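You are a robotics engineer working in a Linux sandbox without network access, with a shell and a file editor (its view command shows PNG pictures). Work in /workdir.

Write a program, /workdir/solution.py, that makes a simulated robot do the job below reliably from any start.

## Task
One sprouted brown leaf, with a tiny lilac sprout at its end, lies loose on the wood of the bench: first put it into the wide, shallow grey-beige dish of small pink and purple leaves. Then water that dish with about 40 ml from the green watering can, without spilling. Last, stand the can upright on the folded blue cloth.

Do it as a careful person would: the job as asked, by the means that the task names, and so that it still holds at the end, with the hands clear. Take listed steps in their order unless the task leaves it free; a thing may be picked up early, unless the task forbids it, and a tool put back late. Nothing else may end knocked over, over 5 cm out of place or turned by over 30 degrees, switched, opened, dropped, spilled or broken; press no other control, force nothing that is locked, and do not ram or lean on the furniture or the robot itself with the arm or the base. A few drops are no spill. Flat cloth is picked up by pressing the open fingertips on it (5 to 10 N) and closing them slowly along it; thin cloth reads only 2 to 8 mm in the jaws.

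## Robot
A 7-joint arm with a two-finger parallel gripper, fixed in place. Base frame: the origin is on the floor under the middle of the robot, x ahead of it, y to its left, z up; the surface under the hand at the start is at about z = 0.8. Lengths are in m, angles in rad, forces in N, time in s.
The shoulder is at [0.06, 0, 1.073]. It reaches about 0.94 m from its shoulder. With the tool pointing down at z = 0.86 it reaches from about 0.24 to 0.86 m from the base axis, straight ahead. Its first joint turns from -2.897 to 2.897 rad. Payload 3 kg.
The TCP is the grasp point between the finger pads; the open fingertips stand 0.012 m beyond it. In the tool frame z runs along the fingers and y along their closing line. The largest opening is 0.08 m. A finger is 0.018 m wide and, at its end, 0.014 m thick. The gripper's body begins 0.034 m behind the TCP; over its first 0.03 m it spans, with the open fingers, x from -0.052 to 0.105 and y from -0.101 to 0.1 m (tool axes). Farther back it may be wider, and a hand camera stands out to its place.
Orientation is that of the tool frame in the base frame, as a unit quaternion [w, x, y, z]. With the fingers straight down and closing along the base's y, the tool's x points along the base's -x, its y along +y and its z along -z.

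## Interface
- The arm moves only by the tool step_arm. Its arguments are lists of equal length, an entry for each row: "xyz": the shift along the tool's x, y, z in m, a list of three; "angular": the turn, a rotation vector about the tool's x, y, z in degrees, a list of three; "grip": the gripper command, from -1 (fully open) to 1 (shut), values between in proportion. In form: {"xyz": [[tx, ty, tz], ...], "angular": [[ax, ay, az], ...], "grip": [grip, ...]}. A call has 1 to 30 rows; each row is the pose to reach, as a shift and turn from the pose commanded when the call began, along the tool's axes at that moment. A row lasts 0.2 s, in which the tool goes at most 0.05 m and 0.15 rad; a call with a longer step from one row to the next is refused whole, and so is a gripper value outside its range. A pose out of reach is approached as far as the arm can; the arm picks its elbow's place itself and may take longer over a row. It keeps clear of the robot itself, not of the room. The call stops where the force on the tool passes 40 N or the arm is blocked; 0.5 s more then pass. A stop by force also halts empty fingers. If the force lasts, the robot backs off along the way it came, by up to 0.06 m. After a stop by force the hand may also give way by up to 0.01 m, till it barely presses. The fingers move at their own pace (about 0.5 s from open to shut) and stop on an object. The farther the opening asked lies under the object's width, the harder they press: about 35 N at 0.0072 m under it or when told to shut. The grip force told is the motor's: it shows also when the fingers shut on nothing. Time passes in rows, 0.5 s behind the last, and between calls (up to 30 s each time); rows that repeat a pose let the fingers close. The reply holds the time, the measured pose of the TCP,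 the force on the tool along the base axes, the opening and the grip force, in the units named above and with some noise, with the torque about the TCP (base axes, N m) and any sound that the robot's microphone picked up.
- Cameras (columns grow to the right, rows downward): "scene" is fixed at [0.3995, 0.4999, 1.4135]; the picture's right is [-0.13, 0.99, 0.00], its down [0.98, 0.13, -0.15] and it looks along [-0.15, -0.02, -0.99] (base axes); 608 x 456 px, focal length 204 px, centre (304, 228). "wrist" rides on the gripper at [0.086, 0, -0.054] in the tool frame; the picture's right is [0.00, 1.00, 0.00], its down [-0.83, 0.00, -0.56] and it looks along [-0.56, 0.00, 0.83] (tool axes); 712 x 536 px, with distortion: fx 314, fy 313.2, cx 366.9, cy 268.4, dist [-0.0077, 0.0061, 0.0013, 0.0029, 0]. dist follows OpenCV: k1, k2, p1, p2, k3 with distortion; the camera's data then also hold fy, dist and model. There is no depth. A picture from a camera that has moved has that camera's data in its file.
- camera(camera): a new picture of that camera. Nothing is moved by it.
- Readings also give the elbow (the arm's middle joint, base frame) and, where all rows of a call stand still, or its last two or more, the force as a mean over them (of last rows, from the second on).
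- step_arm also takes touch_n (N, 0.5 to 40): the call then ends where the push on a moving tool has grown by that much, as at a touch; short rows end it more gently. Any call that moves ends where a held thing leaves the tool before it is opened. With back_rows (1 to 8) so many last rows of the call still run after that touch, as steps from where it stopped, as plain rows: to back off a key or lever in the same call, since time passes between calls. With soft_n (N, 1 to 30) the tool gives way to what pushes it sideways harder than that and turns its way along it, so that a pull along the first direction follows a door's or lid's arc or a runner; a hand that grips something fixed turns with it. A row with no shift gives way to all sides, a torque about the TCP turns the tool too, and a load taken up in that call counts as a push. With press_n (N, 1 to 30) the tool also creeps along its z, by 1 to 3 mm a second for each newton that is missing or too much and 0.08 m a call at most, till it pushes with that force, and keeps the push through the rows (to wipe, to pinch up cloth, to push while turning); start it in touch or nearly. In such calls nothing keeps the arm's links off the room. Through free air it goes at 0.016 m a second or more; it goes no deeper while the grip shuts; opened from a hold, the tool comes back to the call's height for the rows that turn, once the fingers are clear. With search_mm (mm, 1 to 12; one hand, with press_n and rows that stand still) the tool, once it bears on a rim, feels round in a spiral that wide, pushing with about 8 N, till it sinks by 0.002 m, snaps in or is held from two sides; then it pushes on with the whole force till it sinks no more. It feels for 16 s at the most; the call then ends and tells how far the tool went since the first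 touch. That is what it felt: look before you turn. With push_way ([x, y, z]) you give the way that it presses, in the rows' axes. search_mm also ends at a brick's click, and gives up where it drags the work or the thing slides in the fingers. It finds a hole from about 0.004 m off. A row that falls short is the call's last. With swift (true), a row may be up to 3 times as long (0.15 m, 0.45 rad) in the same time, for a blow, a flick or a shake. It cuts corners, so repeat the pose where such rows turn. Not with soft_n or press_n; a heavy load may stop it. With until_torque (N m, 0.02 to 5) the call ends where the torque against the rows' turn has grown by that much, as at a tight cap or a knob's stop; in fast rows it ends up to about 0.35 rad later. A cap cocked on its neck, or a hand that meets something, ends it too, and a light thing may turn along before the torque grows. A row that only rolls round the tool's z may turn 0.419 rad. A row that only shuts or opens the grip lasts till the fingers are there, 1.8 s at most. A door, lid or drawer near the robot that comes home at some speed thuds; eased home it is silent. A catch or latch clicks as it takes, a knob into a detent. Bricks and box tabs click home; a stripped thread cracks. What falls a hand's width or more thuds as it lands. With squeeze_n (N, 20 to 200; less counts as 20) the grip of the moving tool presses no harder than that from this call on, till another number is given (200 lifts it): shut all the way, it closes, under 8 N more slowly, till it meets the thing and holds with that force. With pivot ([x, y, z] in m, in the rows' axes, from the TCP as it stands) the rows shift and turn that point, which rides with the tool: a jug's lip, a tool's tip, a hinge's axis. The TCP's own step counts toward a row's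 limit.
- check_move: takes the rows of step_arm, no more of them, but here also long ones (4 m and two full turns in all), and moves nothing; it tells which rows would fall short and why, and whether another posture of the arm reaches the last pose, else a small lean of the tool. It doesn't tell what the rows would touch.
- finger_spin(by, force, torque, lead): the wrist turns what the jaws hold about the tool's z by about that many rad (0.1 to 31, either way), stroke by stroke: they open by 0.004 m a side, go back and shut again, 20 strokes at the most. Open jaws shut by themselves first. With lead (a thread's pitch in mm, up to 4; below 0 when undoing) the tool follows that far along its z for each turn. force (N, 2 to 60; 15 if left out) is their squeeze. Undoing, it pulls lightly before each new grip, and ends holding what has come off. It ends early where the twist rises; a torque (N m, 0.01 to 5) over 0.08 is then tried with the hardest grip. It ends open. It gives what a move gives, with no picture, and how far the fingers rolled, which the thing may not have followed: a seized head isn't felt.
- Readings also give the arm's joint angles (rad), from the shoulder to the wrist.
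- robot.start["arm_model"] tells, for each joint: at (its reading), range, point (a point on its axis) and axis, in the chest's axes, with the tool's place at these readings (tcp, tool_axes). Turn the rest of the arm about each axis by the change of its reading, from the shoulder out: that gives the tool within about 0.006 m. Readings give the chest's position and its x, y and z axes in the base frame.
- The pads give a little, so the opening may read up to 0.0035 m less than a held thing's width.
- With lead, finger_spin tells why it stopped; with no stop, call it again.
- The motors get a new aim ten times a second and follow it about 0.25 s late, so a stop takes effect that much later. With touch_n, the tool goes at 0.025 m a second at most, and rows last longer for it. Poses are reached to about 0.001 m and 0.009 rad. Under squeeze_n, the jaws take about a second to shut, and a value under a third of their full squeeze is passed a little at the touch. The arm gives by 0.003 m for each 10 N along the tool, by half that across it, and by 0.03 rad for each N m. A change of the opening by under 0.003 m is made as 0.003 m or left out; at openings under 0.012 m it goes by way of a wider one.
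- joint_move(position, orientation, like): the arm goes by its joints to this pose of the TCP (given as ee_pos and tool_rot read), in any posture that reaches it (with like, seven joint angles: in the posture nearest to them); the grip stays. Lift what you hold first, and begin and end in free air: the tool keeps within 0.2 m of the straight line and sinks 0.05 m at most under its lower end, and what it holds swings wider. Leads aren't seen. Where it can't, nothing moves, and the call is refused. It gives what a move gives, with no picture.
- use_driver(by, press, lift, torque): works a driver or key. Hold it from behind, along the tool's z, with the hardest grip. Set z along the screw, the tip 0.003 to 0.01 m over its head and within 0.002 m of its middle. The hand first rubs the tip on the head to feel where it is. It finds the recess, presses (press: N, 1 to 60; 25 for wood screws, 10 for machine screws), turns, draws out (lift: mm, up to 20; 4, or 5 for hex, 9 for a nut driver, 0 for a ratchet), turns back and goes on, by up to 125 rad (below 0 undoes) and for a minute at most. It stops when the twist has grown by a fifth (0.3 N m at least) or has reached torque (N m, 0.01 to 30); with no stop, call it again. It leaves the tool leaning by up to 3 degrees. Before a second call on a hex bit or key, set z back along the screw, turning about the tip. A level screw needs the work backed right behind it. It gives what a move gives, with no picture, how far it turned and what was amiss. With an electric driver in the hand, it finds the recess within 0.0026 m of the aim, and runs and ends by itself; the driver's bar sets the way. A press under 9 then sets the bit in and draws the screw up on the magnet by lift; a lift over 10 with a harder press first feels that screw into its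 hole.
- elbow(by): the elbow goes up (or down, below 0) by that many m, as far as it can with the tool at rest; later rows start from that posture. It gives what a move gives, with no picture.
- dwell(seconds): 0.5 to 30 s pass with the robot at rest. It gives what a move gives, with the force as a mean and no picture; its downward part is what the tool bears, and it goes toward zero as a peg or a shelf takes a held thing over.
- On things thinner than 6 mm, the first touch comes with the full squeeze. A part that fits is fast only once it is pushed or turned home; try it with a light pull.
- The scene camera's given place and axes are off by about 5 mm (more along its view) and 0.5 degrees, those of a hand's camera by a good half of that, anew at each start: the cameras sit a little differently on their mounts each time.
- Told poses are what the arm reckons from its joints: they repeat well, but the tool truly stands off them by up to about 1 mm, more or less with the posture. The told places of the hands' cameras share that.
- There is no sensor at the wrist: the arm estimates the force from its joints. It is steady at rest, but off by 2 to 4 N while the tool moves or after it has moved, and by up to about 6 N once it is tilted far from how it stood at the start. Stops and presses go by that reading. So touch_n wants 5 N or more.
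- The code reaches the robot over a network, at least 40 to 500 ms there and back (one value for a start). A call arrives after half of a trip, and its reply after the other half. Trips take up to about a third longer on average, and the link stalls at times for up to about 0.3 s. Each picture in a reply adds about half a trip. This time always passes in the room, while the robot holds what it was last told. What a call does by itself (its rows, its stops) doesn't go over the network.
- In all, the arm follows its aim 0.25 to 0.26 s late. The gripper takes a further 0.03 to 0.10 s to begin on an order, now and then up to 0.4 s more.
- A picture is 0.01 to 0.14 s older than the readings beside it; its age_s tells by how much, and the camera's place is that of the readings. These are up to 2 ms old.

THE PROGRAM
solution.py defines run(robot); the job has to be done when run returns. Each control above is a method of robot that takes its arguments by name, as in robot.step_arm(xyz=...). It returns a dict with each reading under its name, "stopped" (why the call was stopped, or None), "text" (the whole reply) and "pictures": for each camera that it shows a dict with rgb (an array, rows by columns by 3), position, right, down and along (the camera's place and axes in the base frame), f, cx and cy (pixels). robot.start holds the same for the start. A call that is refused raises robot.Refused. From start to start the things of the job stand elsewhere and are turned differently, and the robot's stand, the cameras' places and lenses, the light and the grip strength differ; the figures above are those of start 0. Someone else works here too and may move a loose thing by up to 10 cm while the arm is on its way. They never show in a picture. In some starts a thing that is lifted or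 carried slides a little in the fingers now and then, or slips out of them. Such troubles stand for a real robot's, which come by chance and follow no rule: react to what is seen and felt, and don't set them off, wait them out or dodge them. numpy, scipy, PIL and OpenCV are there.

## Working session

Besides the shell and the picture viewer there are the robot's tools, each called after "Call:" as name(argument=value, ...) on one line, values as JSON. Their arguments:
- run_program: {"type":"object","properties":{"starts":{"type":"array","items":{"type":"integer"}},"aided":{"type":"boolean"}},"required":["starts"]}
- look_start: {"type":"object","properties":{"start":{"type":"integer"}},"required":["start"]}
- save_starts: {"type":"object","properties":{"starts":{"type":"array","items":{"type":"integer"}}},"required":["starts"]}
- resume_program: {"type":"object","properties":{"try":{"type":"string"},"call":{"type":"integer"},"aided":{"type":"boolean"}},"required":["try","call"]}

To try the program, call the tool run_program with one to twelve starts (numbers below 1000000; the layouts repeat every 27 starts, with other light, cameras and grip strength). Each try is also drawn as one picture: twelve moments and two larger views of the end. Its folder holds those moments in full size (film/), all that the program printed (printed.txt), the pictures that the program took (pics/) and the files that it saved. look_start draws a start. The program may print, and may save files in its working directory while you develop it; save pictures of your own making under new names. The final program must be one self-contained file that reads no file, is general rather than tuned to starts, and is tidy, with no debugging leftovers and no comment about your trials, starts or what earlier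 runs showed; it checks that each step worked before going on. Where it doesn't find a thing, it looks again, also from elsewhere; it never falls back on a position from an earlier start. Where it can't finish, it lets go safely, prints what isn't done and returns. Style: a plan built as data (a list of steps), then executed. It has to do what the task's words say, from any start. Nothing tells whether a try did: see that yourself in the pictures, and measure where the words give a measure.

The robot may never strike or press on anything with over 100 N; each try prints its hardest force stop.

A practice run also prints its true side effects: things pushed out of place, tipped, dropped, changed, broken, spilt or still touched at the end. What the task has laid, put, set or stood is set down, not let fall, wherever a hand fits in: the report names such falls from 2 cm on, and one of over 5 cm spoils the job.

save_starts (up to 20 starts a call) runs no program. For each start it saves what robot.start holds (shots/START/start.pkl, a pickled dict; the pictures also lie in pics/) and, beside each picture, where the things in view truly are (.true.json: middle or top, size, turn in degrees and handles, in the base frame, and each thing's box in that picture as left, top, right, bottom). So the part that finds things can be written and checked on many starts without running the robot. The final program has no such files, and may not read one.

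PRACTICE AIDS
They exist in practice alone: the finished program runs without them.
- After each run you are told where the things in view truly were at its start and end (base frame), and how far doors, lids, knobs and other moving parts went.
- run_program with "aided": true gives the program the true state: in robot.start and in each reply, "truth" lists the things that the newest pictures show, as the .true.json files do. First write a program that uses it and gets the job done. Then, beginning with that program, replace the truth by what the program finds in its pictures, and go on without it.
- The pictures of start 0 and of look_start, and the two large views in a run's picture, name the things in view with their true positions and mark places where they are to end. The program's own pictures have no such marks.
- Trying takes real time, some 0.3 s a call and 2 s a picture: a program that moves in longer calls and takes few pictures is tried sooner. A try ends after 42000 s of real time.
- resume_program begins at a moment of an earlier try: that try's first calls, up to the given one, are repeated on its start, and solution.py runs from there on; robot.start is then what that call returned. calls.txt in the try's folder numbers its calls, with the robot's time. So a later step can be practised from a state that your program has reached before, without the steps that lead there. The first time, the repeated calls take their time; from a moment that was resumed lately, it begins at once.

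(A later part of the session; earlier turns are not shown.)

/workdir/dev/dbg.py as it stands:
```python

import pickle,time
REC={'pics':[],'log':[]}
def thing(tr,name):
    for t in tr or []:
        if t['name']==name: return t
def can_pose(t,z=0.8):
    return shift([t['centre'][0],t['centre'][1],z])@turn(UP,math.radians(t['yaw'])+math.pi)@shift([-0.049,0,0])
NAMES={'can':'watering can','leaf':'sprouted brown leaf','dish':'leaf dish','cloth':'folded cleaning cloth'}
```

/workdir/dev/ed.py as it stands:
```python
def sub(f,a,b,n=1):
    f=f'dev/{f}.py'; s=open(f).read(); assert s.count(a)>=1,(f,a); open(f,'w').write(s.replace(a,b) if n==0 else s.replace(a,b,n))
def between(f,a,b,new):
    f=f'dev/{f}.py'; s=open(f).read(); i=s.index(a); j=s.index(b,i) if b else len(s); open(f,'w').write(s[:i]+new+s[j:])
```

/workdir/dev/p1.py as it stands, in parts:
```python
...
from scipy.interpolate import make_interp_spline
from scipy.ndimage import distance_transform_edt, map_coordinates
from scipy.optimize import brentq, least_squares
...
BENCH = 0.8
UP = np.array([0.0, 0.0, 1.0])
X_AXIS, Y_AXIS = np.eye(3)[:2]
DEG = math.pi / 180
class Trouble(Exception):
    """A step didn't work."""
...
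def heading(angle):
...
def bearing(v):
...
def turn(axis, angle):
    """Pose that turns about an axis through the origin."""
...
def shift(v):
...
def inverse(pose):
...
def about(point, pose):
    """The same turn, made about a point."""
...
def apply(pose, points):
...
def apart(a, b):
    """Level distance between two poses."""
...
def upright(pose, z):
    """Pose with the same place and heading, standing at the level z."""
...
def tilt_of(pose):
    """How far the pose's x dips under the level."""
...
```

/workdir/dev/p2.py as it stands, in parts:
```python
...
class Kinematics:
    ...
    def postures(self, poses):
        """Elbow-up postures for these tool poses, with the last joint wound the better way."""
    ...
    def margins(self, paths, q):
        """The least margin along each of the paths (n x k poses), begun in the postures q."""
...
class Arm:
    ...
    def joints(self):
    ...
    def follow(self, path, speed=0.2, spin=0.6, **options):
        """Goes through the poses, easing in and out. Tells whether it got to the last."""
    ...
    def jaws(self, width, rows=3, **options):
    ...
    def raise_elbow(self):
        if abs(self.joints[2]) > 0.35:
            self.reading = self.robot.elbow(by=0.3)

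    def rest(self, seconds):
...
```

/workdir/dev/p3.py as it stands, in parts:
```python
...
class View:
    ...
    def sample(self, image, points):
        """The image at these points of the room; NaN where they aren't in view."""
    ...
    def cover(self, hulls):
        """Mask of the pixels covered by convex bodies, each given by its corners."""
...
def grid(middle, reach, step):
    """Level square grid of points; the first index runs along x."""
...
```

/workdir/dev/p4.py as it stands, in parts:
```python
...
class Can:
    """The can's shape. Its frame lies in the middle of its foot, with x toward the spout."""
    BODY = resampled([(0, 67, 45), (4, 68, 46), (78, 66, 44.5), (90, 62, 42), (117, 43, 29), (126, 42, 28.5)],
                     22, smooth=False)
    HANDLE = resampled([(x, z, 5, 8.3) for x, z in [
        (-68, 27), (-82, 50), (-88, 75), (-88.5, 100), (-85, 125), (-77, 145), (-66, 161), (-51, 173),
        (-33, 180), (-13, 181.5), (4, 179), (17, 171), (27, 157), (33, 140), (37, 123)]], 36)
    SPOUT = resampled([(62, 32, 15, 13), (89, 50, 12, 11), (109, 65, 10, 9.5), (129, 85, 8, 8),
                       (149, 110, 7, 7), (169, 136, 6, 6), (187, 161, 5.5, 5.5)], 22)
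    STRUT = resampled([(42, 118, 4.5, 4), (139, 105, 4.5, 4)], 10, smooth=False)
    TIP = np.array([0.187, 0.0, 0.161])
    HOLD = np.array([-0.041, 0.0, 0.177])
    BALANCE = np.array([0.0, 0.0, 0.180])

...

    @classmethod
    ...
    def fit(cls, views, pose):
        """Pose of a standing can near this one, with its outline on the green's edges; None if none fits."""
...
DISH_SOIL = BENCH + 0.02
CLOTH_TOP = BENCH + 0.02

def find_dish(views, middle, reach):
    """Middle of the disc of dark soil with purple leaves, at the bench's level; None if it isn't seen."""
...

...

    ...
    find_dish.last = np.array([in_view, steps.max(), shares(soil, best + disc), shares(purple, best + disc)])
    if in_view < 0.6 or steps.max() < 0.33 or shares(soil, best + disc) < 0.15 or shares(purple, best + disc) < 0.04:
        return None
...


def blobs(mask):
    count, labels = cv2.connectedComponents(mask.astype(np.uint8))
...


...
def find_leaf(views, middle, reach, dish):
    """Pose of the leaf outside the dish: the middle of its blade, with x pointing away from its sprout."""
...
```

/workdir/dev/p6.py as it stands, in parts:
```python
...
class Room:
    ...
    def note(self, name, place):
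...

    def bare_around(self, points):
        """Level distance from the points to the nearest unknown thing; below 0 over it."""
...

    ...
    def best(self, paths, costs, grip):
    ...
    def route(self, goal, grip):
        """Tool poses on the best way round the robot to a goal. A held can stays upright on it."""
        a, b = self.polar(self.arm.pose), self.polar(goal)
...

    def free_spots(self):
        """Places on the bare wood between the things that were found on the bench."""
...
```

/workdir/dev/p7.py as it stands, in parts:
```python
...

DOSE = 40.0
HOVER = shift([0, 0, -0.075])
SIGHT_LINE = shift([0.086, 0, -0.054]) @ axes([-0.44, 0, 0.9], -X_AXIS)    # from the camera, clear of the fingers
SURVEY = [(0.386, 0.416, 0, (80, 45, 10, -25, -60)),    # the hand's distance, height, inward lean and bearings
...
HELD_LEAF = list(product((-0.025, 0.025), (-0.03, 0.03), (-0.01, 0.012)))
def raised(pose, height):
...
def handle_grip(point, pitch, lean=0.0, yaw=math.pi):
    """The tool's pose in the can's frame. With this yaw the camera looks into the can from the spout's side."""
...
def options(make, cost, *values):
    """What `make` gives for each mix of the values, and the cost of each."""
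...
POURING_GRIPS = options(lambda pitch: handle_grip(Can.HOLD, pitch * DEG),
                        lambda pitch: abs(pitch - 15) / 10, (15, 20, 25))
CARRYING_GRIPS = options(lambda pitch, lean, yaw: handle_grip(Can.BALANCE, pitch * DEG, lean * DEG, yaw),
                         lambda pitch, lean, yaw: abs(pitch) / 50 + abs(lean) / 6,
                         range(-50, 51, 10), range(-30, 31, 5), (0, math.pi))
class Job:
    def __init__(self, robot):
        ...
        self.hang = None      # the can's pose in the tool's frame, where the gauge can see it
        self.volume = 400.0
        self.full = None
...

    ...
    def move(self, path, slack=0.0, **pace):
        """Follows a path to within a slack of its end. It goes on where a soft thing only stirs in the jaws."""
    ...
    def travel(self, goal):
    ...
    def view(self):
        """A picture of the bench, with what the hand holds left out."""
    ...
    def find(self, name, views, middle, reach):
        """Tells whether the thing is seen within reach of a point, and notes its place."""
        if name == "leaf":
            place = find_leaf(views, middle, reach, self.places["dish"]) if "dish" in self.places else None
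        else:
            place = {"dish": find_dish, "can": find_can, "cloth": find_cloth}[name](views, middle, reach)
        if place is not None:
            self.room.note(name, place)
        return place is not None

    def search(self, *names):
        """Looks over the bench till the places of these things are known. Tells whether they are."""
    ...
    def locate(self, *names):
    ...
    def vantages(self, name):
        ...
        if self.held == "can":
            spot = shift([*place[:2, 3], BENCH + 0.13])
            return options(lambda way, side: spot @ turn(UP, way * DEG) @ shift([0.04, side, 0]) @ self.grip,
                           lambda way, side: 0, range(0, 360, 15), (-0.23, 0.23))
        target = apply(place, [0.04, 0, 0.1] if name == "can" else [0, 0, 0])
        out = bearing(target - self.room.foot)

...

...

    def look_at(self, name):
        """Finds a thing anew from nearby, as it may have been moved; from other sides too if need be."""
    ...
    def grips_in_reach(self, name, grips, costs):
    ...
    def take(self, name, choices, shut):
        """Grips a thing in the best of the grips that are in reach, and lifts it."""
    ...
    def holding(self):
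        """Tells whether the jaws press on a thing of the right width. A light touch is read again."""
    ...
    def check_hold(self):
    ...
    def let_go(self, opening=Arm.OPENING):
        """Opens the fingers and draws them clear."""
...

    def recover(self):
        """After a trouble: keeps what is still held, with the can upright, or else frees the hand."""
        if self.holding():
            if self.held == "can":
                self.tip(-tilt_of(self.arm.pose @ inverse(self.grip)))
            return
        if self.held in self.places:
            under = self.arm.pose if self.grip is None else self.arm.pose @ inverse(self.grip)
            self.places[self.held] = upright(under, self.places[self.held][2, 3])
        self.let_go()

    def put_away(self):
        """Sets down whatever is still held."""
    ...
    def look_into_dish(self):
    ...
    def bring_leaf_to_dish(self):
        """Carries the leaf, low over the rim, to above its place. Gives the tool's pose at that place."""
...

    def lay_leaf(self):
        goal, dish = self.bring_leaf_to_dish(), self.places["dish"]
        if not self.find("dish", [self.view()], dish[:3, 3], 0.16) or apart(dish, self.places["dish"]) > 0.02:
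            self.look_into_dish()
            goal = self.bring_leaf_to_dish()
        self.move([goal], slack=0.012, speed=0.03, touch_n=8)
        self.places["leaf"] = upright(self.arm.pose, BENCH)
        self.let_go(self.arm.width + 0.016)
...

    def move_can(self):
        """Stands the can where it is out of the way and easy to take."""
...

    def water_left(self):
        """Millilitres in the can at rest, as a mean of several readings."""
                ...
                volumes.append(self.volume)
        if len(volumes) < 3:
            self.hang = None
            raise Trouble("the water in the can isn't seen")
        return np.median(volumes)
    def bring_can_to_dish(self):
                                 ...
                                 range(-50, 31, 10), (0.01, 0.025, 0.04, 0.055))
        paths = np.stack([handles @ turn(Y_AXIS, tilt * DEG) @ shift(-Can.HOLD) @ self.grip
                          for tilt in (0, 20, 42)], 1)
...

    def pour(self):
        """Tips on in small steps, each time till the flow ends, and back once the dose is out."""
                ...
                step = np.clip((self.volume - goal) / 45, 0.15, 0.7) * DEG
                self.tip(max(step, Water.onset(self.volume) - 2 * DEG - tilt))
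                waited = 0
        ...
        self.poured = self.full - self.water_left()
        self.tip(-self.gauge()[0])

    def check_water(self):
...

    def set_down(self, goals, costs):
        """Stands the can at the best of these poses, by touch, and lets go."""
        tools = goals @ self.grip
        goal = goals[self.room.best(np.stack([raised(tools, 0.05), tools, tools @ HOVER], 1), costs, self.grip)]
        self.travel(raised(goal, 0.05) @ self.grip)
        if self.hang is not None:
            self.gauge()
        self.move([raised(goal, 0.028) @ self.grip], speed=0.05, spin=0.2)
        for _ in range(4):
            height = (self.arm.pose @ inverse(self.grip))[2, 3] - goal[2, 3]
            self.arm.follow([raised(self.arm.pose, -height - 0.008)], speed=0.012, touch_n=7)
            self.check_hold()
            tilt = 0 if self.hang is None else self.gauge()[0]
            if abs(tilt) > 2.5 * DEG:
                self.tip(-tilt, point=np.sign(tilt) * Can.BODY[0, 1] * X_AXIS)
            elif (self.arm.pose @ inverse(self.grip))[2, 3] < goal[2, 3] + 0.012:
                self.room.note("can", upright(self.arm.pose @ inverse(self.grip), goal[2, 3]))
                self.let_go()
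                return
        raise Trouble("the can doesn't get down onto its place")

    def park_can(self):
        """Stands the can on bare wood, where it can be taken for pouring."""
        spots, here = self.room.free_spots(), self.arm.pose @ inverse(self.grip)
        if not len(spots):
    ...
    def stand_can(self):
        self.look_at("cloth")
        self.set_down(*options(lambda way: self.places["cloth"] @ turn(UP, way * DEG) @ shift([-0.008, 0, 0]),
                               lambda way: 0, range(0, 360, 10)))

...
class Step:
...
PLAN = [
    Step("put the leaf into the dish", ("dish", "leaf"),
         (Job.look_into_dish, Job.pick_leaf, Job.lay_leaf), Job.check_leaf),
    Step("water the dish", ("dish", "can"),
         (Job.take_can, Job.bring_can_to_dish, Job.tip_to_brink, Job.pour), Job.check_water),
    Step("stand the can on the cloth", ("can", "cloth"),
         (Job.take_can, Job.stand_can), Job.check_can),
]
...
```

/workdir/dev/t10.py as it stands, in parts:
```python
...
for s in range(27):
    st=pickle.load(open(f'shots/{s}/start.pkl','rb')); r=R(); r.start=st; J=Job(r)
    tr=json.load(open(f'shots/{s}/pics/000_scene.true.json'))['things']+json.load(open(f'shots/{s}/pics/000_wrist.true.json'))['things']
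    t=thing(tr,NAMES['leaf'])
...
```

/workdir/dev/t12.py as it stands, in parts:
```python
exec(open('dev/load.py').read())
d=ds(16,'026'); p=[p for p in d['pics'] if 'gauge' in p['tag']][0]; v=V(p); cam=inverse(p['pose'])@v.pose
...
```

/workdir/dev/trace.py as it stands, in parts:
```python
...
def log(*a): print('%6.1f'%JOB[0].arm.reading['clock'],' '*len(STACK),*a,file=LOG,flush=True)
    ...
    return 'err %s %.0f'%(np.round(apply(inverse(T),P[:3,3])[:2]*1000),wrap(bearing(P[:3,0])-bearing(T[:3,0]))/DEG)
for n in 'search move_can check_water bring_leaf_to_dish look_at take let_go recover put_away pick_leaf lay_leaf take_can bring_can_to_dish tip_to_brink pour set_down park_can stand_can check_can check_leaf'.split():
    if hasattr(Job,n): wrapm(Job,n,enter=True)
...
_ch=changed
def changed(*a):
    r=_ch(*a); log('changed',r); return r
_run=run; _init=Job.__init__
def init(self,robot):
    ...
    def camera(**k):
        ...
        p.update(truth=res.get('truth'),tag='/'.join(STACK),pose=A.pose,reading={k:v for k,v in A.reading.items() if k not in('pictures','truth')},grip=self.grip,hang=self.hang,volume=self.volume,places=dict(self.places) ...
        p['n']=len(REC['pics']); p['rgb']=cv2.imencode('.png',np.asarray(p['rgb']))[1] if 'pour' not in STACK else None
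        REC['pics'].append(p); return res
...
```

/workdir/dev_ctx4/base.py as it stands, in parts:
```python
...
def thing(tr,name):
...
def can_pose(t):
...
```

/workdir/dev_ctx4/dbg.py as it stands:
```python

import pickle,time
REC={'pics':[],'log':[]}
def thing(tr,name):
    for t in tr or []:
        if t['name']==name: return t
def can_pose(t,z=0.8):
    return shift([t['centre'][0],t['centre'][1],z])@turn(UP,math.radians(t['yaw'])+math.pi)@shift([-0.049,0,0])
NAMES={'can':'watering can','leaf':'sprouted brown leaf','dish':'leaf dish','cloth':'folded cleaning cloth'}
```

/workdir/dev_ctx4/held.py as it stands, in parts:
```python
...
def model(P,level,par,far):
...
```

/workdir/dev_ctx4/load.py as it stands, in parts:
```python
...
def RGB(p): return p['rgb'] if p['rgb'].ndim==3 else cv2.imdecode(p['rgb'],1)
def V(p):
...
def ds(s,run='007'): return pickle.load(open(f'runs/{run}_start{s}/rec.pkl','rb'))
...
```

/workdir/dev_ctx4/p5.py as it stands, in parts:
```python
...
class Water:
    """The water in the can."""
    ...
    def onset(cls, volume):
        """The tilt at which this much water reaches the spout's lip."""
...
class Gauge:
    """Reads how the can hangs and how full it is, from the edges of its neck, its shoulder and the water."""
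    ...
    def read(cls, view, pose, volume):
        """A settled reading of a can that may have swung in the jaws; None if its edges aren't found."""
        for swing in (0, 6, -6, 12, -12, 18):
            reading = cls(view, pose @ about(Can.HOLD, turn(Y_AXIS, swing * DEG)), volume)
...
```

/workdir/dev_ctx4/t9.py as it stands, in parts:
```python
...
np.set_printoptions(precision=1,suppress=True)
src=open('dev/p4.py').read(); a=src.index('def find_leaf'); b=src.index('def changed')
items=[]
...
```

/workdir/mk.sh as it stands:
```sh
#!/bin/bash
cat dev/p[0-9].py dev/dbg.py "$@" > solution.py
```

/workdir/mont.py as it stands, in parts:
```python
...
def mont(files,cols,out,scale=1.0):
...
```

View /workdir/v/a.png

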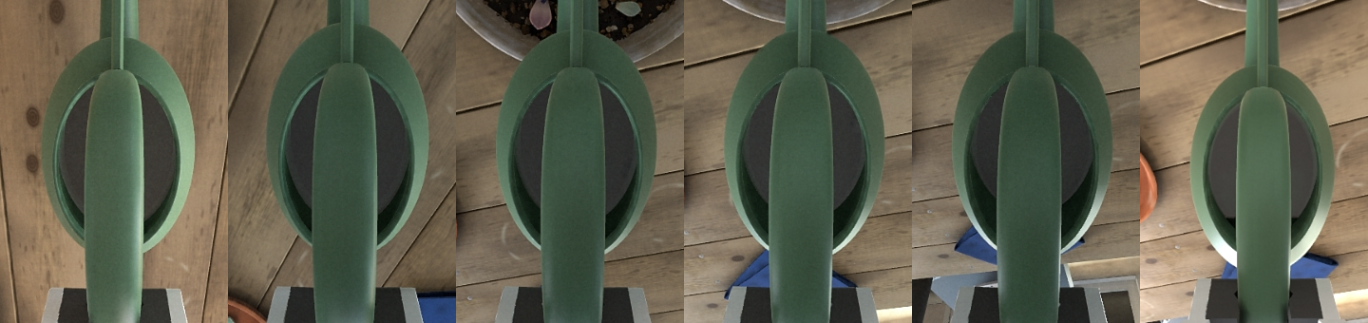

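```bash
cd /workdir
cat > dev/t13.py <<'EOF'
exec(open('dev/load.py').read())
np.set_printoptions(precision=2,suppress=True)
src=open('dev/p4.py').read(); a=src.index('def find_dish'); b=src.index('def blobs')
exec(src[a:b].replace('if in_view < 0.6 or','if 0 and (').replace('< 0.04:','< 0.04):'))
for s in (2,13,16,26):
    d=ds(s,'026')
    for p in d['pics']:
        if p['tag']=='lay_leaf':
            v=V(p); v.clear&=~v.cover([apply(v.tool,HELD_LEAF)]); T=np.array(thing(p['truth'],NAMES['dish'])['centre'])
            P=find_dish([v],T+[0.02,0.01,0],0.16); print(s,(P[:2,3]-T[:2])*1000,find_dish.last)
class R: pass
for s in (8,22,0,24,11):
    st=pickle.load(open(f'shots/{s}/start.pkl','rb')); r=R(); r.start=st; J=Job(r); J.room.bare[:]=True
    import json
    tr=json.load(open(f'shots/{s}/pics/000_scene.true.json'))['things']; dish=shift(thing(tr,NAMES['dish'])['centre']); J.places['dish']=dish
    for pitch in (0,5,10,15,20):
        g=handle_grip(Can.HOLD,pitch*DEG); out=upright(dish, BENCH + 0.25) @ turn(UP, bearing(dish[:3, 3] - J.room.foot))
        mixes=list(product(range(-50, 31, 10), (0.01, 0.025, 0.04, 0.055)))
        H=np.array([out @ turn(UP, w * DEG) @ shift([-0.172 - sh, 0, 0]) for w,sh in mixes])
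        paths=np.stack([H @ turn(Y_AXIS, t * DEG) @ shift(-Can.HOLD) @ g for t in (20,30,42)],1)
        m=J.arm.model.margins(paths,J.arm.model.postures(paths[:,0])); print(s,pitch,'way0',m[20:24],'way-20',m[12:16])
EOF
python dev/t13.py; for s in 2 13 16; do grep -E "elbow|changed|pinch|held thing" runs/026_start$s/log.txt | cut -c1-110 | tr -s ' '; done
```

```text
8 0 way0 [-0.57 -0.56 -0.5  -0.41] way-20 [-0.59 -0.57 -0.49 -0.4 ]
8 5 way0 [-0.55 -0.46 -0.37 -0.27] way-20 [-0.55 -0.46 -0.38 -0.28]
8 10 way0 [-0.43 -0.34 -0.23 -0.11] way-20 [-0.43 -0.35 -0.25 -0.14]
8 15 way0 [-0.3  -0.2  -0.07  0.28] way-20 [-0.31 -0.21 -0.12  0.12]
8 20 way0 [-0.16 -0.02  0.35  0.51] way-20 [-0.17 -0.09  0.22  0.43]
22 0 way0 [-0.56 -0.54 -0.44 -0.34] way-20 [-0.58 -0.53 -0.44 -0.34]
22 5 way0 [-0.5  -0.41 -0.31 -0.19] way-20 [-0.49 -0.41 -0.32 -0.2 ]
22 10 way0 [-0.37 -0.28 -0.16 -0.01] way-20 [-0.38 -0.29 -0.17 -0.06]
22 15 way0 [-0.24 -0.12  0.15  0.41] way-20 [-0.25 -0.15 -0.03  0.32]
22 20 way0 [-0.08  0.25  0.46  0.51] way-20 [-0.13  0.07  0.37  0.52]
0 0 way0 [-0.46 -0.36 -0.25 -0.1 ] way-20 [-0.44 -0.35 -0.23 -0.1 ]
0 5 way0 [-0.33 -0.21 -0.07  0.28] way-20 [-0.32 -0.21 -0.09  0.23]
0 10 way0 [-0.18 -0.04  0.33  0.51] way-20 [-0.18 -0.07  0.27  0.46]
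0 15 way0 [0.06 0.38 0.51 0.51] way-20 [-0.04  0.31  0.49  0.62]
0 20 way0 [0.43 0.51 0.51 0.51] way-20 [0.36 0.52 0.64 0.75]
24 0 way0 [0.51 0.51 0.51 0.51] way-20 [0.56 0.68 0.78 0.87]
24 5 way0 [0.51 0.51 0.51 0.51] way-20 [0.69 0.79 0.88 0.89]
24 10 way0 [0.51 0.51 0.51 0.51] way-20 [0.81 0.88 0.88 0.89]
24 15 way0 [0.51 0.51 0.51 0.51] way-20 [0.88 0.88 0.89 0.89]
24 20 way0 [0.51 0.51 0.51 0.51] way-20 [0.88 0.89 0.89 0.9 ]
11 0 way0 [0.51 0.51 0.51 0.51] way-20 [0.79 0.87 0.88 0.88]
11 5 way0 [0.51 0.51 0.51 0.51] way-20 [0.87 0.87 0.87 0.88]
11 10 way0 [0.51 0.51 0.51 0.51] way-20 [0.87 0.87 0.87 0.88]
11 15 way0 [0.51 0.51 0.51 0.51] way-20 [0.87 0.88 0.88 0.89]
11 20 way0 [0.51 0.51 0.51 0.51] way-20 [0.88 0.88 0.89 0.89]
 5.2 elbow [ 1.07 -0.56 0.24 2.23 0.13 1.46 -0.13] [0.001 0.004] 
 45.1 send False {'touch_n': 7} z 0.9780 aim 0.9700 w 0.0161 18.3 F [-1.4, 0.2, -2.3] stopped in row 17: 
 61.3 pinch 0.0511 1.7
 62.0 send False {} z 0.8141 aim 0.8530 w 0.0511 1.8 F [-1.4, 0.6, -1.2] stopped in row 1: the held thing l
 79.3 changed 0.98224854
 211.6 send False {'touch_n': 7} z 0.9958 aim 0.9872 w 0.0157 36.8 F [-1.1, 0.4, -0.2] stopped in row 17: th
 24.4 pinch 0.0513 1.3
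 38.2 elbow [ 1.25 1.08 0.09 0.94 -0.1 0.89 -3.1 ] [0.002 0.009] 
 49.7 elbow [ 1.58 0.66 -0.41 1.21 0.26 1.22 -0.12] [0. 0.003] 
 66.1 elbow [ 1.58 0.66 -0.4 1.22 0.26 1.21 -0.12] [0. 0.] 
 66.1 changed 0.98224854
 72.1 elbow [ 1.02 0.44 -0.4 1.3 0.18 1.34 -0.09] [0. 0.003] 
 158.5 send False {'touch_n': 7} z 0.9830 aim 0.9672 w 0.0157 35.0 F [-0.9, -0.1, -3.3] stopped in row 14:
 195.8 elbow [ 0.96 0.25 0.35 1.9 -0.13 0.75 -3.05] [0. 0.] 
 351.2 send False {'touch_n': 7} z 1.0026 aim 0.9871 w 0.0159 34.8 F [-0.9, -1.7, -3.3] stopped in row 14: t
 17.9 pinch 0.0517 1.7
 41.0 changed 0.88757396
 45.6 elbow [ 1.25 0.29 -0.49 1.51 0.15 1.27 -0.09] [0. 0.002] 
 84.7 send False {} z 1.0477 aim 1.0478 w 0.0 16.1 F [0.2, 1.9, -0.7] stopped in row 6: the held thing left
 165.6 send False {'touch_n': 7} z 0.9841 aim 0.9673 w 0.016 20.7 F [-1.8, 1.1, -2.5] stopped in row 13: t
 285.6 send False {'touch_n': 7} z 0.9971 aim 0.9871 w 0.016 20.5 F [-1.6, 0.8, -3.0] stopped in row 15: the
```

```bash
cd /workdir && python - <<'EOF'
exec(open('dev/ed.py').read())
sub('p2','abs(self.joints[2]) > 0.35','abs(self.joints[2]) > 0.5')
sub('p4','''    TIP = np.array([0.187, 0.0, 0.161])
''','''    TOE = np.array([0.067, 0.0, 0.0])
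''')
sub('p5','(0, 6, -6, 12, -12, 18)','(0, 6, -6, 12, -12, 18, 24)')
sub('p6','''    def bare_around(''','''    def surface(self, place):
        """The level on which a thing at this place stands."""
        return CLOTH_TOP if "cloth" in self.places and apart(place, self.places["cloth"]) < 0.08 else BENCH

    def bare_around(''')
sub('p6','A held can stays upright on it.','A held can keeps its tilt on it.')
f='p7'
sub(f,'''DOSE = 40.0
''','''DOSE = 40.0
DROOP = 22 * DEG    # the can's own tilt when it hangs by the pouring grip, well short of pouring
''')
sub(f,'lambda pitch: abs(pitch - 15) / 10, (15, 20, 25))','lambda pitch: abs(pitch - 16) / 10, (16, 19, 22))')
sub(f,'self.volume = 400.0','self.volume = 300.0')
between(f,'        if name == "leaf":\n            place = find_leaf','        if place is not None:\n            self.room.note','''        if name == "leaf":
            place = find_leaf(views, middle, reach, self.places["dish"]) if "dish" in self.places else None
        else:
            place = {"dish": find_dish, "can": find_can, "cloth": find_cloth}[name](views, middle, reach)
        if name == "can" and place is not None and abs(self.room.surface(place) - place[2, 3]) > 0.01:
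            place = Can.fit(views, upright(place, self.room.surface(place)))
''')
between(f,'            spot = shift([*place[:2, 3], BENCH + 0.13])','        target = apply(','''            spot = shift([*place[:2, 3], BENCH + 0.275])
            return options(lambda way, side: self.carrying(spot @ turn(UP, way * DEG) @ shift([0.06, side, 0])),
                           lambda way, side: 0, range(0, 360, 15), (-0.21, 0.21))
''')
between(f,'    def recover(','    def put_away(','''    def recover(self):
        """After a trouble: keeps what is still held, with the can off the brink, or else frees the hand."""
        if self.holding():
            if self.hang is not None:
                self.let_hang()
            return
        if self.held in self.places:
            under = self.arm.pose if self.grip is None else self.can_pose()
            self.places[self.held] = upright(under, self.room.surface(under))
        self.let_go()

''')
between(f,'    def move_can(','    def water_left(','''    def can_pose(self):
        return self.arm.pose @ inverse(self.grip)

    def droop(self):
        return 0 if self.hang is None else DROOP

    def carrying(self, handle, tilt=None):
        """The tool's pose that has the can's handle at an upright pose, with the can tilted about it."""
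        return handle @ turn(Y_AXIS, self.droop() if tilt is None else tilt) @ shift(-Can.HOLD) @ self.grip

    def lift_can(self):
        if self.held != "can":
            self.locate("can")
            self.look_at("can")
            self.take("can", CARRYING_GRIPS, lambda: self.arm.jaws(0, rows=6, squeeze_n=20))

    def move_can(self):
        self.lift_can()
        self.park_can()

    def take_can(self):
        """Takes the can afresh, so that the gauge sees into it; stands it nearer first if need be."""
        if self.held == "can" or not len(self.grips_in_reach("can", *POURING_GRIPS)):
            self.move_can()
        self.look_at("can")
        self.take("can", POURING_GRIPS, lambda: self.arm.jaws(0, rows=6, squeeze_n=200))
        self.hang = inverse(self.grip)
        self.let_hang()

    def gauge(self):
        """Notes how the can hangs and how full it is. Gives its tilt, and whether the water was seen."""
        for _ in range(3):
            reading = Gauge.read(self.arm.view(), self.arm.pose @ self.hang, self.volume)
            if reading is not None:
                break
            self.arm.rest(1.0)
        else:
            raise Trouble("the can doesn't hang as it should")
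        self.hang = inverse(self.arm.pose) @ reading.pose
        self.grip = handle_grip(Can.HOLD, self.pitch())
        self.volume = reading.volume or self.volume
        return tilt_of(reading.pose), reading.volume is not None

    def pitch(self):
        """How far the hand is pitched against the can that hangs in it."""
        return math.atan2(self.hang[2, 0], -self.hang[2, 2])

    def tip(self, angle, point=Can.HOLD, lift=0.0):
        """Tips the can's spout down by an angle, about a point of the can."""
        start = raised(self.can_pose(), lift)
        self.move([start @ about(point, turn(Y_AXIS, share * angle)) @ self.grip for share in (0, 0.3, 0.6, 1)],
                  spin=0.2)

    def tip_on(self, angle):
        """Tips on by a few degrees at most, as the can may swing ahead in the jaws."""
        if self.pitch() < 8 * DEG:
            raise Trouble("the can doesn't tip with the hand")
        self.tip(min(angle, 5 * DEG))

    def let_hang(self):
        """Brings the can to the tilt in which it hardly twists in the jaws."""
        can = self.can_pose()
        lack = self.room.surface(can) + 0.225 - apply(can, Can.HOLD)[2]
        if lack > 0:
            self.move([raised(self.arm.pose, lack)], speed=0.05)
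        for _ in range(8):
            short = DROOP - self.gauge()[0]
            if short < 2 * DEG:
                break
            self.tip_on(short)
        self.tip(min(short, 0))

''')
sub(f,'''        if len(volumes) < 3:
            self.hang = None
''','''        if len(volumes) < 3:
''')
between(f,'        paths = np.stack([handles @','    def pour(','''        tilts = DROOP, Water.onset(max(self.volume - DOSE, 5)) + 3 * DEG
        paths = np.stack([self.carrying(handles, tilt) for tilt in tilts], 1)
        self.travel(paths[self.room.best(paths, costs, self.grip), 0])

    def tip_to_brink(self):
        """Tips the can till the water stands just under the spout's lip, and measures it there."""
        for _ in range(12):
            self.arm.rest(0.8)
            tilt, seen = self.gauge()
            short = Water.onset(self.volume if seen else self.water_left()) - 2.5 * DEG - tilt
            if short < 0.7 * DEG:
                self.volume = self.water_left()
                self.full = self.full or self.volume
                return
            self.tip_on(short)
        raise Trouble("the can doesn't tip with the hand")

''')
sub(f,'self.tip(max(step, Water','self.tip_on(max(step, Water')
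sub(f,'''        self.tip(-self.gauge()[0])
''','''        self.let_hang()
''')
between(f,'    def set_down(','    def park_can(','''    def set_down(self, goals, costs):
        """Stands the can at the best of these poses, toe first and by touch, and lets go."""
        leaning, standing = goals @ about(Can.TOE, turn(Y_AXIS, self.droop())) @ self.grip, goals @ self.grip
        paths = np.stack([raised(leaning, 0.03), leaning, standing, standing @ HOVER], 1)
        self.travel(paths[self.room.best(paths, costs, self.grip), 0])
        level = goals[0, 2, 3]

        def clearance():
            return apply(self.can_pose(), Can.SKIN)[:, 2].min() - level

        for _ in range(6):
            self.arm.follow([raised(self.arm.pose, -clearance() - 0.008)], speed=0.012, touch_n=7)
            self.check_hold()
            tilt = 0 if self.hang is None else self.gauge()[0]
            if abs(tilt) > 2.5 * DEG:
                self.tip(-tilt, point=np.sign(tilt) * Can.TOE, lift=0.003)
            elif clearance() < 0.012:
                break
        if clearance() > 0.02:
            raise Trouble("the can doesn't get down onto its place")
        self.room.note("can", upright(self.can_pose(), level))
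        self.let_go()

''')
sub(f,'spots, here = self.room.free_spots(), self.arm.pose @ inverse(self.grip)','spots, here = self.room.free_spots(), self.can_pose()')
sub(f,'''        self.look_at("cloth")
        self.set_down(''','''        self.look_at("cloth")
        self.lift_can()
        self.set_down(''')
sub(f,'(Job.take_can, Job.stand_can), Job.check_can','(Job.stand_can,), Job.check_can')
sub('trace',"'search move_can","'search let_hang lift_can look_into_dish move_can")
sub('trace',"_run=run;","""PLAN=[Step(s.aim,s.things,tuple(getattr(Job,a.__name__) for a in s.actions),getattr(Job,s.check.__name__),s.tries) for s in PLAN]
_run=run;""")
sub('trace',"if 'pour' not in STACK else None","if 'pour' not in STACK or len(REC['pics'])%4==0 else None")
EOF
sed -i "s/if p\['tag'\]=='lay_leaf':/if p['tag']=='' and 0.04<p['reading']['gripper_width']<0.06:/; /^class R/,\$d" dev/t13.py; python dev/t13.py
```

```text
2 [ 0. -7.] [0.65 0.4  0.27 0.09]
13 [-3. -5.] [0.4  0.34 0.23 0.08]
16 [1. 1.] [0.28 0.3  0.26 0.09]
26 [-40. -85.] [0.23 0.17 0.15 0.02]
```

```bash
cd /workdir && cat > dev/t13.py <<'EOF'
exec(open('dev/load.py').read())
np.set_printoptions(precision=2,suppress=True)
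def alike(before, after, middle,off=0):
    patch = grid(middle, 0.12, 0.002)
    old, new = (cv2.blur(view.sample(view.lighter, patch+o).astype(np.float32), (1, 1)) for view,o in ((before,0), (after,off)))
    from scipy.ndimage import convolve
    old,new=(convolve(x,np.ones((K,K))/K/K) for x in (old,new))
    both = np.isfinite(old + new)&(np.linalg.norm(patch-middle,axis=2)<0.12)
    return np.corrcoef(old[both], new[both])[0, 1],both.mean()
for s in (2,13,16,26):
    d=ds(s,'026'); ps_=d['pics']
    for k,p in enumerate(ps_):
        if p['tag']=='' and 0.04<p['reading']['gripper_width']<0.06:
            v=V(p); v.clear&=~v.cover([apply(v.tool,HELD_LEAF)]); b=V([q for q in ps_[:k] if q['tag']=='look_at'][0]); m=p['places']['dish'][:3,3]*[1,1,0]+[0,0,0.824]
            for K in (3,6):
                print(s,K,np.array(alike(b,v,m)),'moved',np.array([max(alike(b,v,m,r*heading(a))[0] for a in np.arange(12)*30*DEG) for r in (0.01,0.02,0.04,0.07,0.1)]))
EOF
python dev/t13.py
```

```text
2 3 [0.87 0.23] moved [0.45 0.22 0.59 0.11 0.22]
2 6 [0.95 0.2 ] moved [0.62 0.3  0.69 0.13 0.21]
13 3 [0.45 0.04] moved [0.65 0.74 0.21 0.27 0.31]
13 6 [0.62 0.03] moved [0.8  0.6  0.44 0.37 0.51]
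16 3 [nan  0.] moved [nan nan nan nan nan]
16 6 [nan  0.] moved [nan nan nan nan nan]
26 3 [0.65 0.05] moved [0.63 0.03 0.07 0.2  0.24]
26 6 [0.81 0.04] moved [0.81 0.03 0.12 0.25 0.41]
numpy/lib/_function_base_impl.py:571: RuntimeWarning: Mean of empty slice.
  avg = a.mean(axis, **keepdims_kw)
numpy/_core/_methods.py:136: RuntimeWarning: invalid value encountered in divide
  ret = um.true_divide(
numpy/lib/_function_base_impl.py:3057: RuntimeWarning: Degrees of freedom <= 0 for slice
  c = cov(x, y, rowvar, dtype=dtype)
numpy/lib/_function_base_impl.py:2914: RuntimeWarning: divide by zero encountered in divide
  c *= np.true_divide(1, fact)
numpy/lib/_function_base_impl.py:2914: RuntimeWarning: invalid value encountered in multiply
  c *= np.true_divide(1, fact)
```

```bash
cd /workdir && cat > dev/t14.py <<'EOF'
exec(open('dev/load.py').read())
ims=[]
for s in (2,13,16,26):
    d=ds(s,'026'); ps_=d['pics']
    for k,p in enumerate(ps_):
        if p['tag']=='' and 0.04<p['reading']['gripper_width']<0.06:
            v=V(p); v.clear&=~v.cover([apply(v.tool,HELD_LEAF)]); im=RGB(p)[...,::-1].copy()
            cs,_=cv2.findContours(v.clear.astype('u1'),cv2.RETR_LIST,cv2.CHAIN_APPROX_NONE); cv2.drawContours(im,cs,-1,(0,255,255),1); ims.append(im)
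mont(ims,4,'v/a.png',0.5)
EOF
python dev/t14.py
```

```text
(no output)
```

View /workdir/v/a.png

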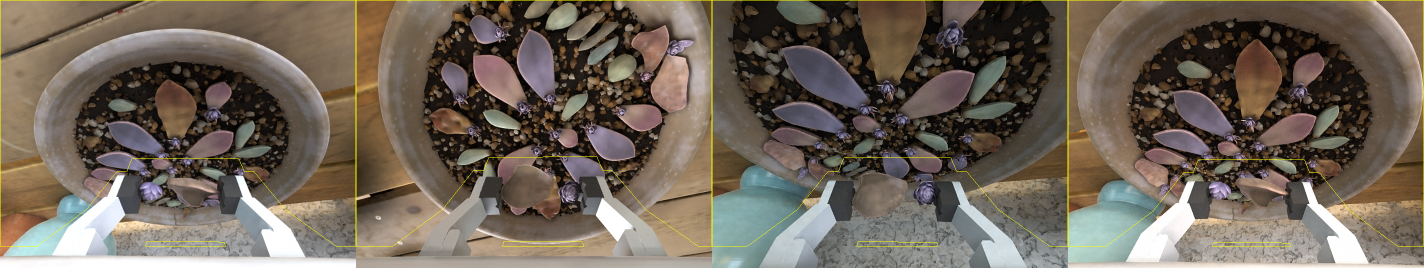

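```bash
cd /workdir && cat > dev/t13.py <<'EOF'
exec(open('dev/load.py').read())
np.set_printoptions(precision=2,suppress=True)
from scipy.ndimage import convolve
def alike(before, after, middle,off=0):
    patch = grid(middle, 0.1, 0.002)
    old, new = (convolve(view.sample(view.lighter, patch+o),np.ones((K,K))) for view,o in ((before,0), (after,off)))
    both = np.isfinite(old + new)
    return np.corrcoef(old[both], new[both])[0, 1],both.mean()
for s in (2,13,16,26):
    d=ds(s,'026'); ps_=d['pics']
    for k,p in enumerate(ps_):
        if p['tag']=='' and 0.04<p['reading']['gripper_width']<0.06:
            v=V(p); v.clear&=~v.cover([apply(v.tool,HELD_LEAF)]); b=V([q for q in ps_[:k] if q['tag']=='look_at'][0]); m=p['places']['dish'][:3,3]*[1,1,0]+[0,0,0.824]
            for K in (3,7):
                print(s,K,np.array(alike(b,v,m)),'moved',np.array([np.nanmax([alike(b,v,m,r*heading(a))[0] for a in np.arange(12)*30*DEG]) for r in (0.01,0.02,0.04,0.07,0.1)]))
EOF
python dev/t13.py 2>/dev/null
```

```text
2 3 [0.83 0.48] moved [0.48 0.21 0.19 0.23 0.25]
2 7 [0.92 0.45] moved [0.67 0.32 0.23 0.31 0.34]
13 3 [0.67 0.62] moved [0.44 0.07 0.14 0.19 0.17]
13 7 [0.82 0.58] moved [0.63 0.15 0.22 0.28 0.2 ]
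16 3 [0.87 0.63] moved [0.39 0.1  0.15 0.24 0.21]
16 7 [0.94 0.58] moved [0.6  0.15 0.24 0.34 0.33]
26 3 [0.81 0.58] moved [0.39 0.14 0.14 0.28 0.3 ]
26 7 [0.91 0.54] moved [0.57 0.21 0.22 0.35 0.45]
```

```bash
cd /workdir && python - <<'EOF'
exec(open('dev/ed.py').read())
sub('p1','import distance_transform_edt','import convolve, distance_transform_edt')
sub('p4','def changed(','''def unmoved(before, after, dish):
    """Tells whether two views show the same pattern of leaves at the dish's place."""
    patch = grid([*dish[:2, 3], DISH_SOIL + 0.004], 0.1, 0.002)
    old, new = (convolve(view.sample(view.lighter, patch), np.ones((5, 5))) for view in (before, after))
    both = np.isfinite(old + new)
    return both.mean() > 0.15 and np.corrcoef(old[both], new[both])[0, 1] > 0.5


def changed(''')
between('p7','        goal, dish = self.bring_leaf','            self.look_into_dish()','''        goal = self.bring_leaf_to_dish()
        if not unmoved(self.dish_before, self.view(), self.places["dish"]):
''')
EOF
./mk.sh dev/trace.py; python -c "import solution"; rm -f log.txt
cat > dev/sum.py <<'EOF'
"""compact per-run summary from log.txt"""
import sys,glob,re,numpy as np
for f in sorted(glob.glob(f'runs/{sys.argv[1]}_start*/log.txt')):
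    L=open(f).read().split('\n'); G=[l for l in L if 'gauge tilt' in l]
    V=[float(re.search(r'V ([\d.]+)',l)[1]) for l in G if 'UNSEEN' not in l]; P=[float(re.search(r'pitch (-?[\d.]+)',l)[1]) for l in G]
    c=lambda k:sum(k in l for l in L); num=lambda k,r:[re.search(r,l)[1] for l in L if k in l and re.search(r,l)]
    cost=max(map(float,num('travel',r'cost ([\d.]+)')),default=0)
    print(f.split('_start')[1].split('/')[0],'V %.0f'%(V[0] if V else 0),'pitch %.0f..%.0f'%(min(P,default=0),max(P,default=0)),'unseen',c('UNSEEN'),'surv',sum('travel' in l for l in L[:next((k for k,l in enumerate(L) if 'look_into' in l),0)]),'park',c('> park_can'),'dishlooks',c('> look_into'),'notfound',c('False False'),'sightF',c('sight leaf False'),c('sight can False'),'pinch',num('pinch',r'pinch [\d.]+ ([\d.]+)'),'chg',num('changed',r'changed ([\d.]{1,4})'),'cost',cost,'!!',c('!!'))
EOF
```

```text
(no output)
```

Call:
run_program(starts=[16,26,13,8])

```text
start 16: the program ran to its end; ended at 147 s after 109 calls; force stops 0; side effects: none; picture: runs/027_start16/film.png
truly, at the start (base frame, m): sprouted brown leaf middle [0.26, 0.539, 0.809], turned -109.0 degrees; leaf dish middle [0.244, 0.825, 0.819], turned 0.0 degrees; watering can middle [0.581, 0.558, 0.894], turned 141.0 degrees; folded cleaning cloth middle [0.109, 0.339, 0.81], turned -144.0 degrees; callused leaf middle [-0.011, 0.567, 0.809], turned 0.0 degrees; callused leaf middle [-0.003, 0.596, 0.81], turned 0.0 degrees; callused leaf middle [-0.061, 0.566, 0.809], turned 0.0 degrees; wide clay saucer middle [-0.04, 0.595, 0.811], turned 0.0 degrees; callused leaf middle [-0.016, 0.624, 0.808], turned 0.0 degrees
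truly, at the end (base frame, m): sprouted brown leaf middle [0.243, 0.835, 0.831], turned -141.0 degrees; leaf dish middle [0.244, 0.825, 0.819], turned 0.0 degrees; watering can middle [0.15, 0.336, 0.914], turned 170.0 degrees; folded cleaning cloth middle [0.109, 0.339, 0.81], turned -144.0 degrees; callused leaf middle [-0.011, 0.567, 0.809], turned 0.0 degrees; callused leaf middle [-0.061, 0.566, 0.809], turned 0.0 degrees; callused leaf middle [-0.003, 0.596, 0.81], turned 0.0 degrees; wide clay saucer middle [-0.04, 0.595, 0.811], turned 0.0 degrees
Poured 42 ml.
Done.

start 26: the program ran to its end; ended at 394 s after 227 calls; force stops 0; side effects: none; picture: runs/027_start26/film.png
truly, at the start (base frame, m): sprouted brown leaf middle [0.245, 0.535, 0.809], turned -24.0 degrees; leaf dish middle [0.194, 0.825, 0.819], turned 0.0 degrees; watering can middle [0.475, 0.568, 0.894], turned -178.0 degrees; folded cleaning cloth middle [0.111, 0.314, 0.81], turned 174.0 degrees; callused leaf middle [-0.111, 0.566, 0.809], turned 0.0 degrees; callused leaf middle [-0.061, 0.567, 0.809], turned 0.0 degrees; callused leaf middle [-0.13, 0.596, 0.81], turned 0.0 degrees; wide clay saucer middle [-0.09, 0.595, 0.811], turned 0.0 degrees; callused leaf middle [-0.053, 0.596, 0.81], turned 0.0 degrees; callused leaf middle [-0.066, 0.624, 0.808], turned 0.0 degrees; bare long green leaf middle [-0.12, 0.759, 0.873], turned 0.0 degrees; leaf brush middle [-0.31, 0.57, 0.805], turned 20.0 degrees; sprouted yellowed leaf middle [-0.099, 0.768, 0.874], turned 0.0 degrees; sprouted long green leaf middle [-0.138, 0.768, 0.875], turned 0.0 degrees; sprouted long green leaf middle [-0.076, 0.772, 0.874], turned 0.0 degrees; sprouted shrivelled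 leaf middle [-0.158, 0.776, 0.873], turned 1.0 degrees
truly, at the end (base frame, m): sprouted brown leaf middle [0.194, 0.812, 0.835], turned 14.0 degrees; leaf dish middle [0.194, 0.825, 0.819], turned 0.0 degrees; watering can middle [0.068, 0.331, 0.914], turned -10.0 degrees; folded cleaning cloth middle [0.111, 0.314, 0.81], turned 174.0 degrees
Trouble: the water in the can isn't seen.
Trouble: the dish hasn't got its water.
Trouble: the water in the can isn't seen.
Trouble: the dish hasn't got its water.
Poured 46 ml.
Trouble: the cloth isn't where it was.
Trouble: the cloth isn't where it was.
Trouble: the can isn't on the cloth.
Trouble: the cloth isn't where it was.
Trouble: the can isn't on the cloth.
Trouble: the cloth isn't where it was.
Trouble: the can isn't on the cloth.
Trouble: the cloth isn't where it was.
Trouble: the can isn't on the cloth.
Trouble: the cloth isn't where it was.
Trouble: the can isn't on the cloth.
Not done: stand the can on the cloth.

start 13: the program ran to its end; ended at 239 s after 149 calls; force stops 0; side effects: none; picture: runs/027_start13/film.png
truly, at the start (base frame, m): sprouted brown leaf middle [0.327, 0.516, 0.809], turned -143.0 degrees; leaf dish middle [0.294, 0.825, 0.819], turned 0.0 degrees; watering can middle [0.674, 0.529, 0.894], turned 180.0 degrees; folded cleaning cloth middle [0.168, 0.327, 0.81], turned -128.0 degrees; callused leaf middle [-0.011, 0.566, 0.809], turned 0.0 degrees; callused leaf middle [-0.03, 0.596, 0.81], turned 0.0 degrees; callused leaf middle [0.039, 0.567, 0.809], turned 0.0 degrees; wide clay saucer middle [0.01, 0.595, 0.811], turned 0.0 degrees; callused leaf middle [0.047, 0.596, 0.81], turned 0.0 degrees; callused leaf middle [0.034, 0.624,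 0.808], turned 0.0 degrees; leaf brush middle [-0.21, 0.57, 0.805], turned 20.0 degrees; bare long green leaf middle [-0.02, 0.759, 0.873], turned 0.0 degrees; sprouted long green leaf middle [-0.038, 0.768, 0.875], turned 0.0 degrees; sprouted yellowed leaf middle [0.001, 0.768, 0.874], turned 0.0 degrees; sprouted shrivelled leaf middle [-0.058, 0.776, 0.873], turned 1.0 degrees; sprouted long green leaf middle [0.024, 0.772, 0.874], turned 0.0 degrees
truly, at the end (base frame, m): sprouted brown leaf middle [0.283, 0.826, 0.83], turned 39.0 degrees; leaf dish middle [0.294, 0.825, 0.819], turned 0.0 degrees; watering can middle [0.207, 0.319, 0.914], turned 160.0 degrees; folded cleaning cloth middle [0.168, 0.327, 0.81], turned -128.0 degrees; callused leaf middle [0.039, 0.567, 0.809], turned 0.0 degrees; callused leaf middle [-0.011, 0.566, 0.809], turned 0.0 degrees; callused leaf middle [0.047, 0.596, 0.81], turned 0.0 degrees; wide clay saucer middle [0.01, 0.595, 0.811], turned 0.0 degrees
Poured 41 ml.
Done.

start 8: the program ran to its end; ended at 193 s after 141 calls; force stops 0; side effects: none; picture: runs/027_start8/film.png
truly, at the start (base frame, m): sprouted brown leaf middle [0.279, 0.567, 0.809], turned -101.0 degrees; leaf dish middle [0.244, 0.875, 0.819], turned 0.0 degrees; watering can middle [0.714, 0.521, 0.894], turned 131.0 degrees; folded cleaning cloth middle [0.443, 0.474, 0.81], turned 85.0 degrees; bare green leaf middle [0.265, 0.788, 0.821], turned 0.0 degrees
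truly, at the end (base frame, m): sprouted brown leaf middle [0.233, 0.847, 0.834], turned -137.0 degrees; leaf dish middle [0.244, 0.875, 0.819], turned 0.0 degrees; watering can middle [0.469, 0.503, 0.914], turned -140.0 degrees; folded cleaning cloth middle [0.443, 0.474, 0.81], turned 85.0 degrees
Poured 37 ml.
Done.
```

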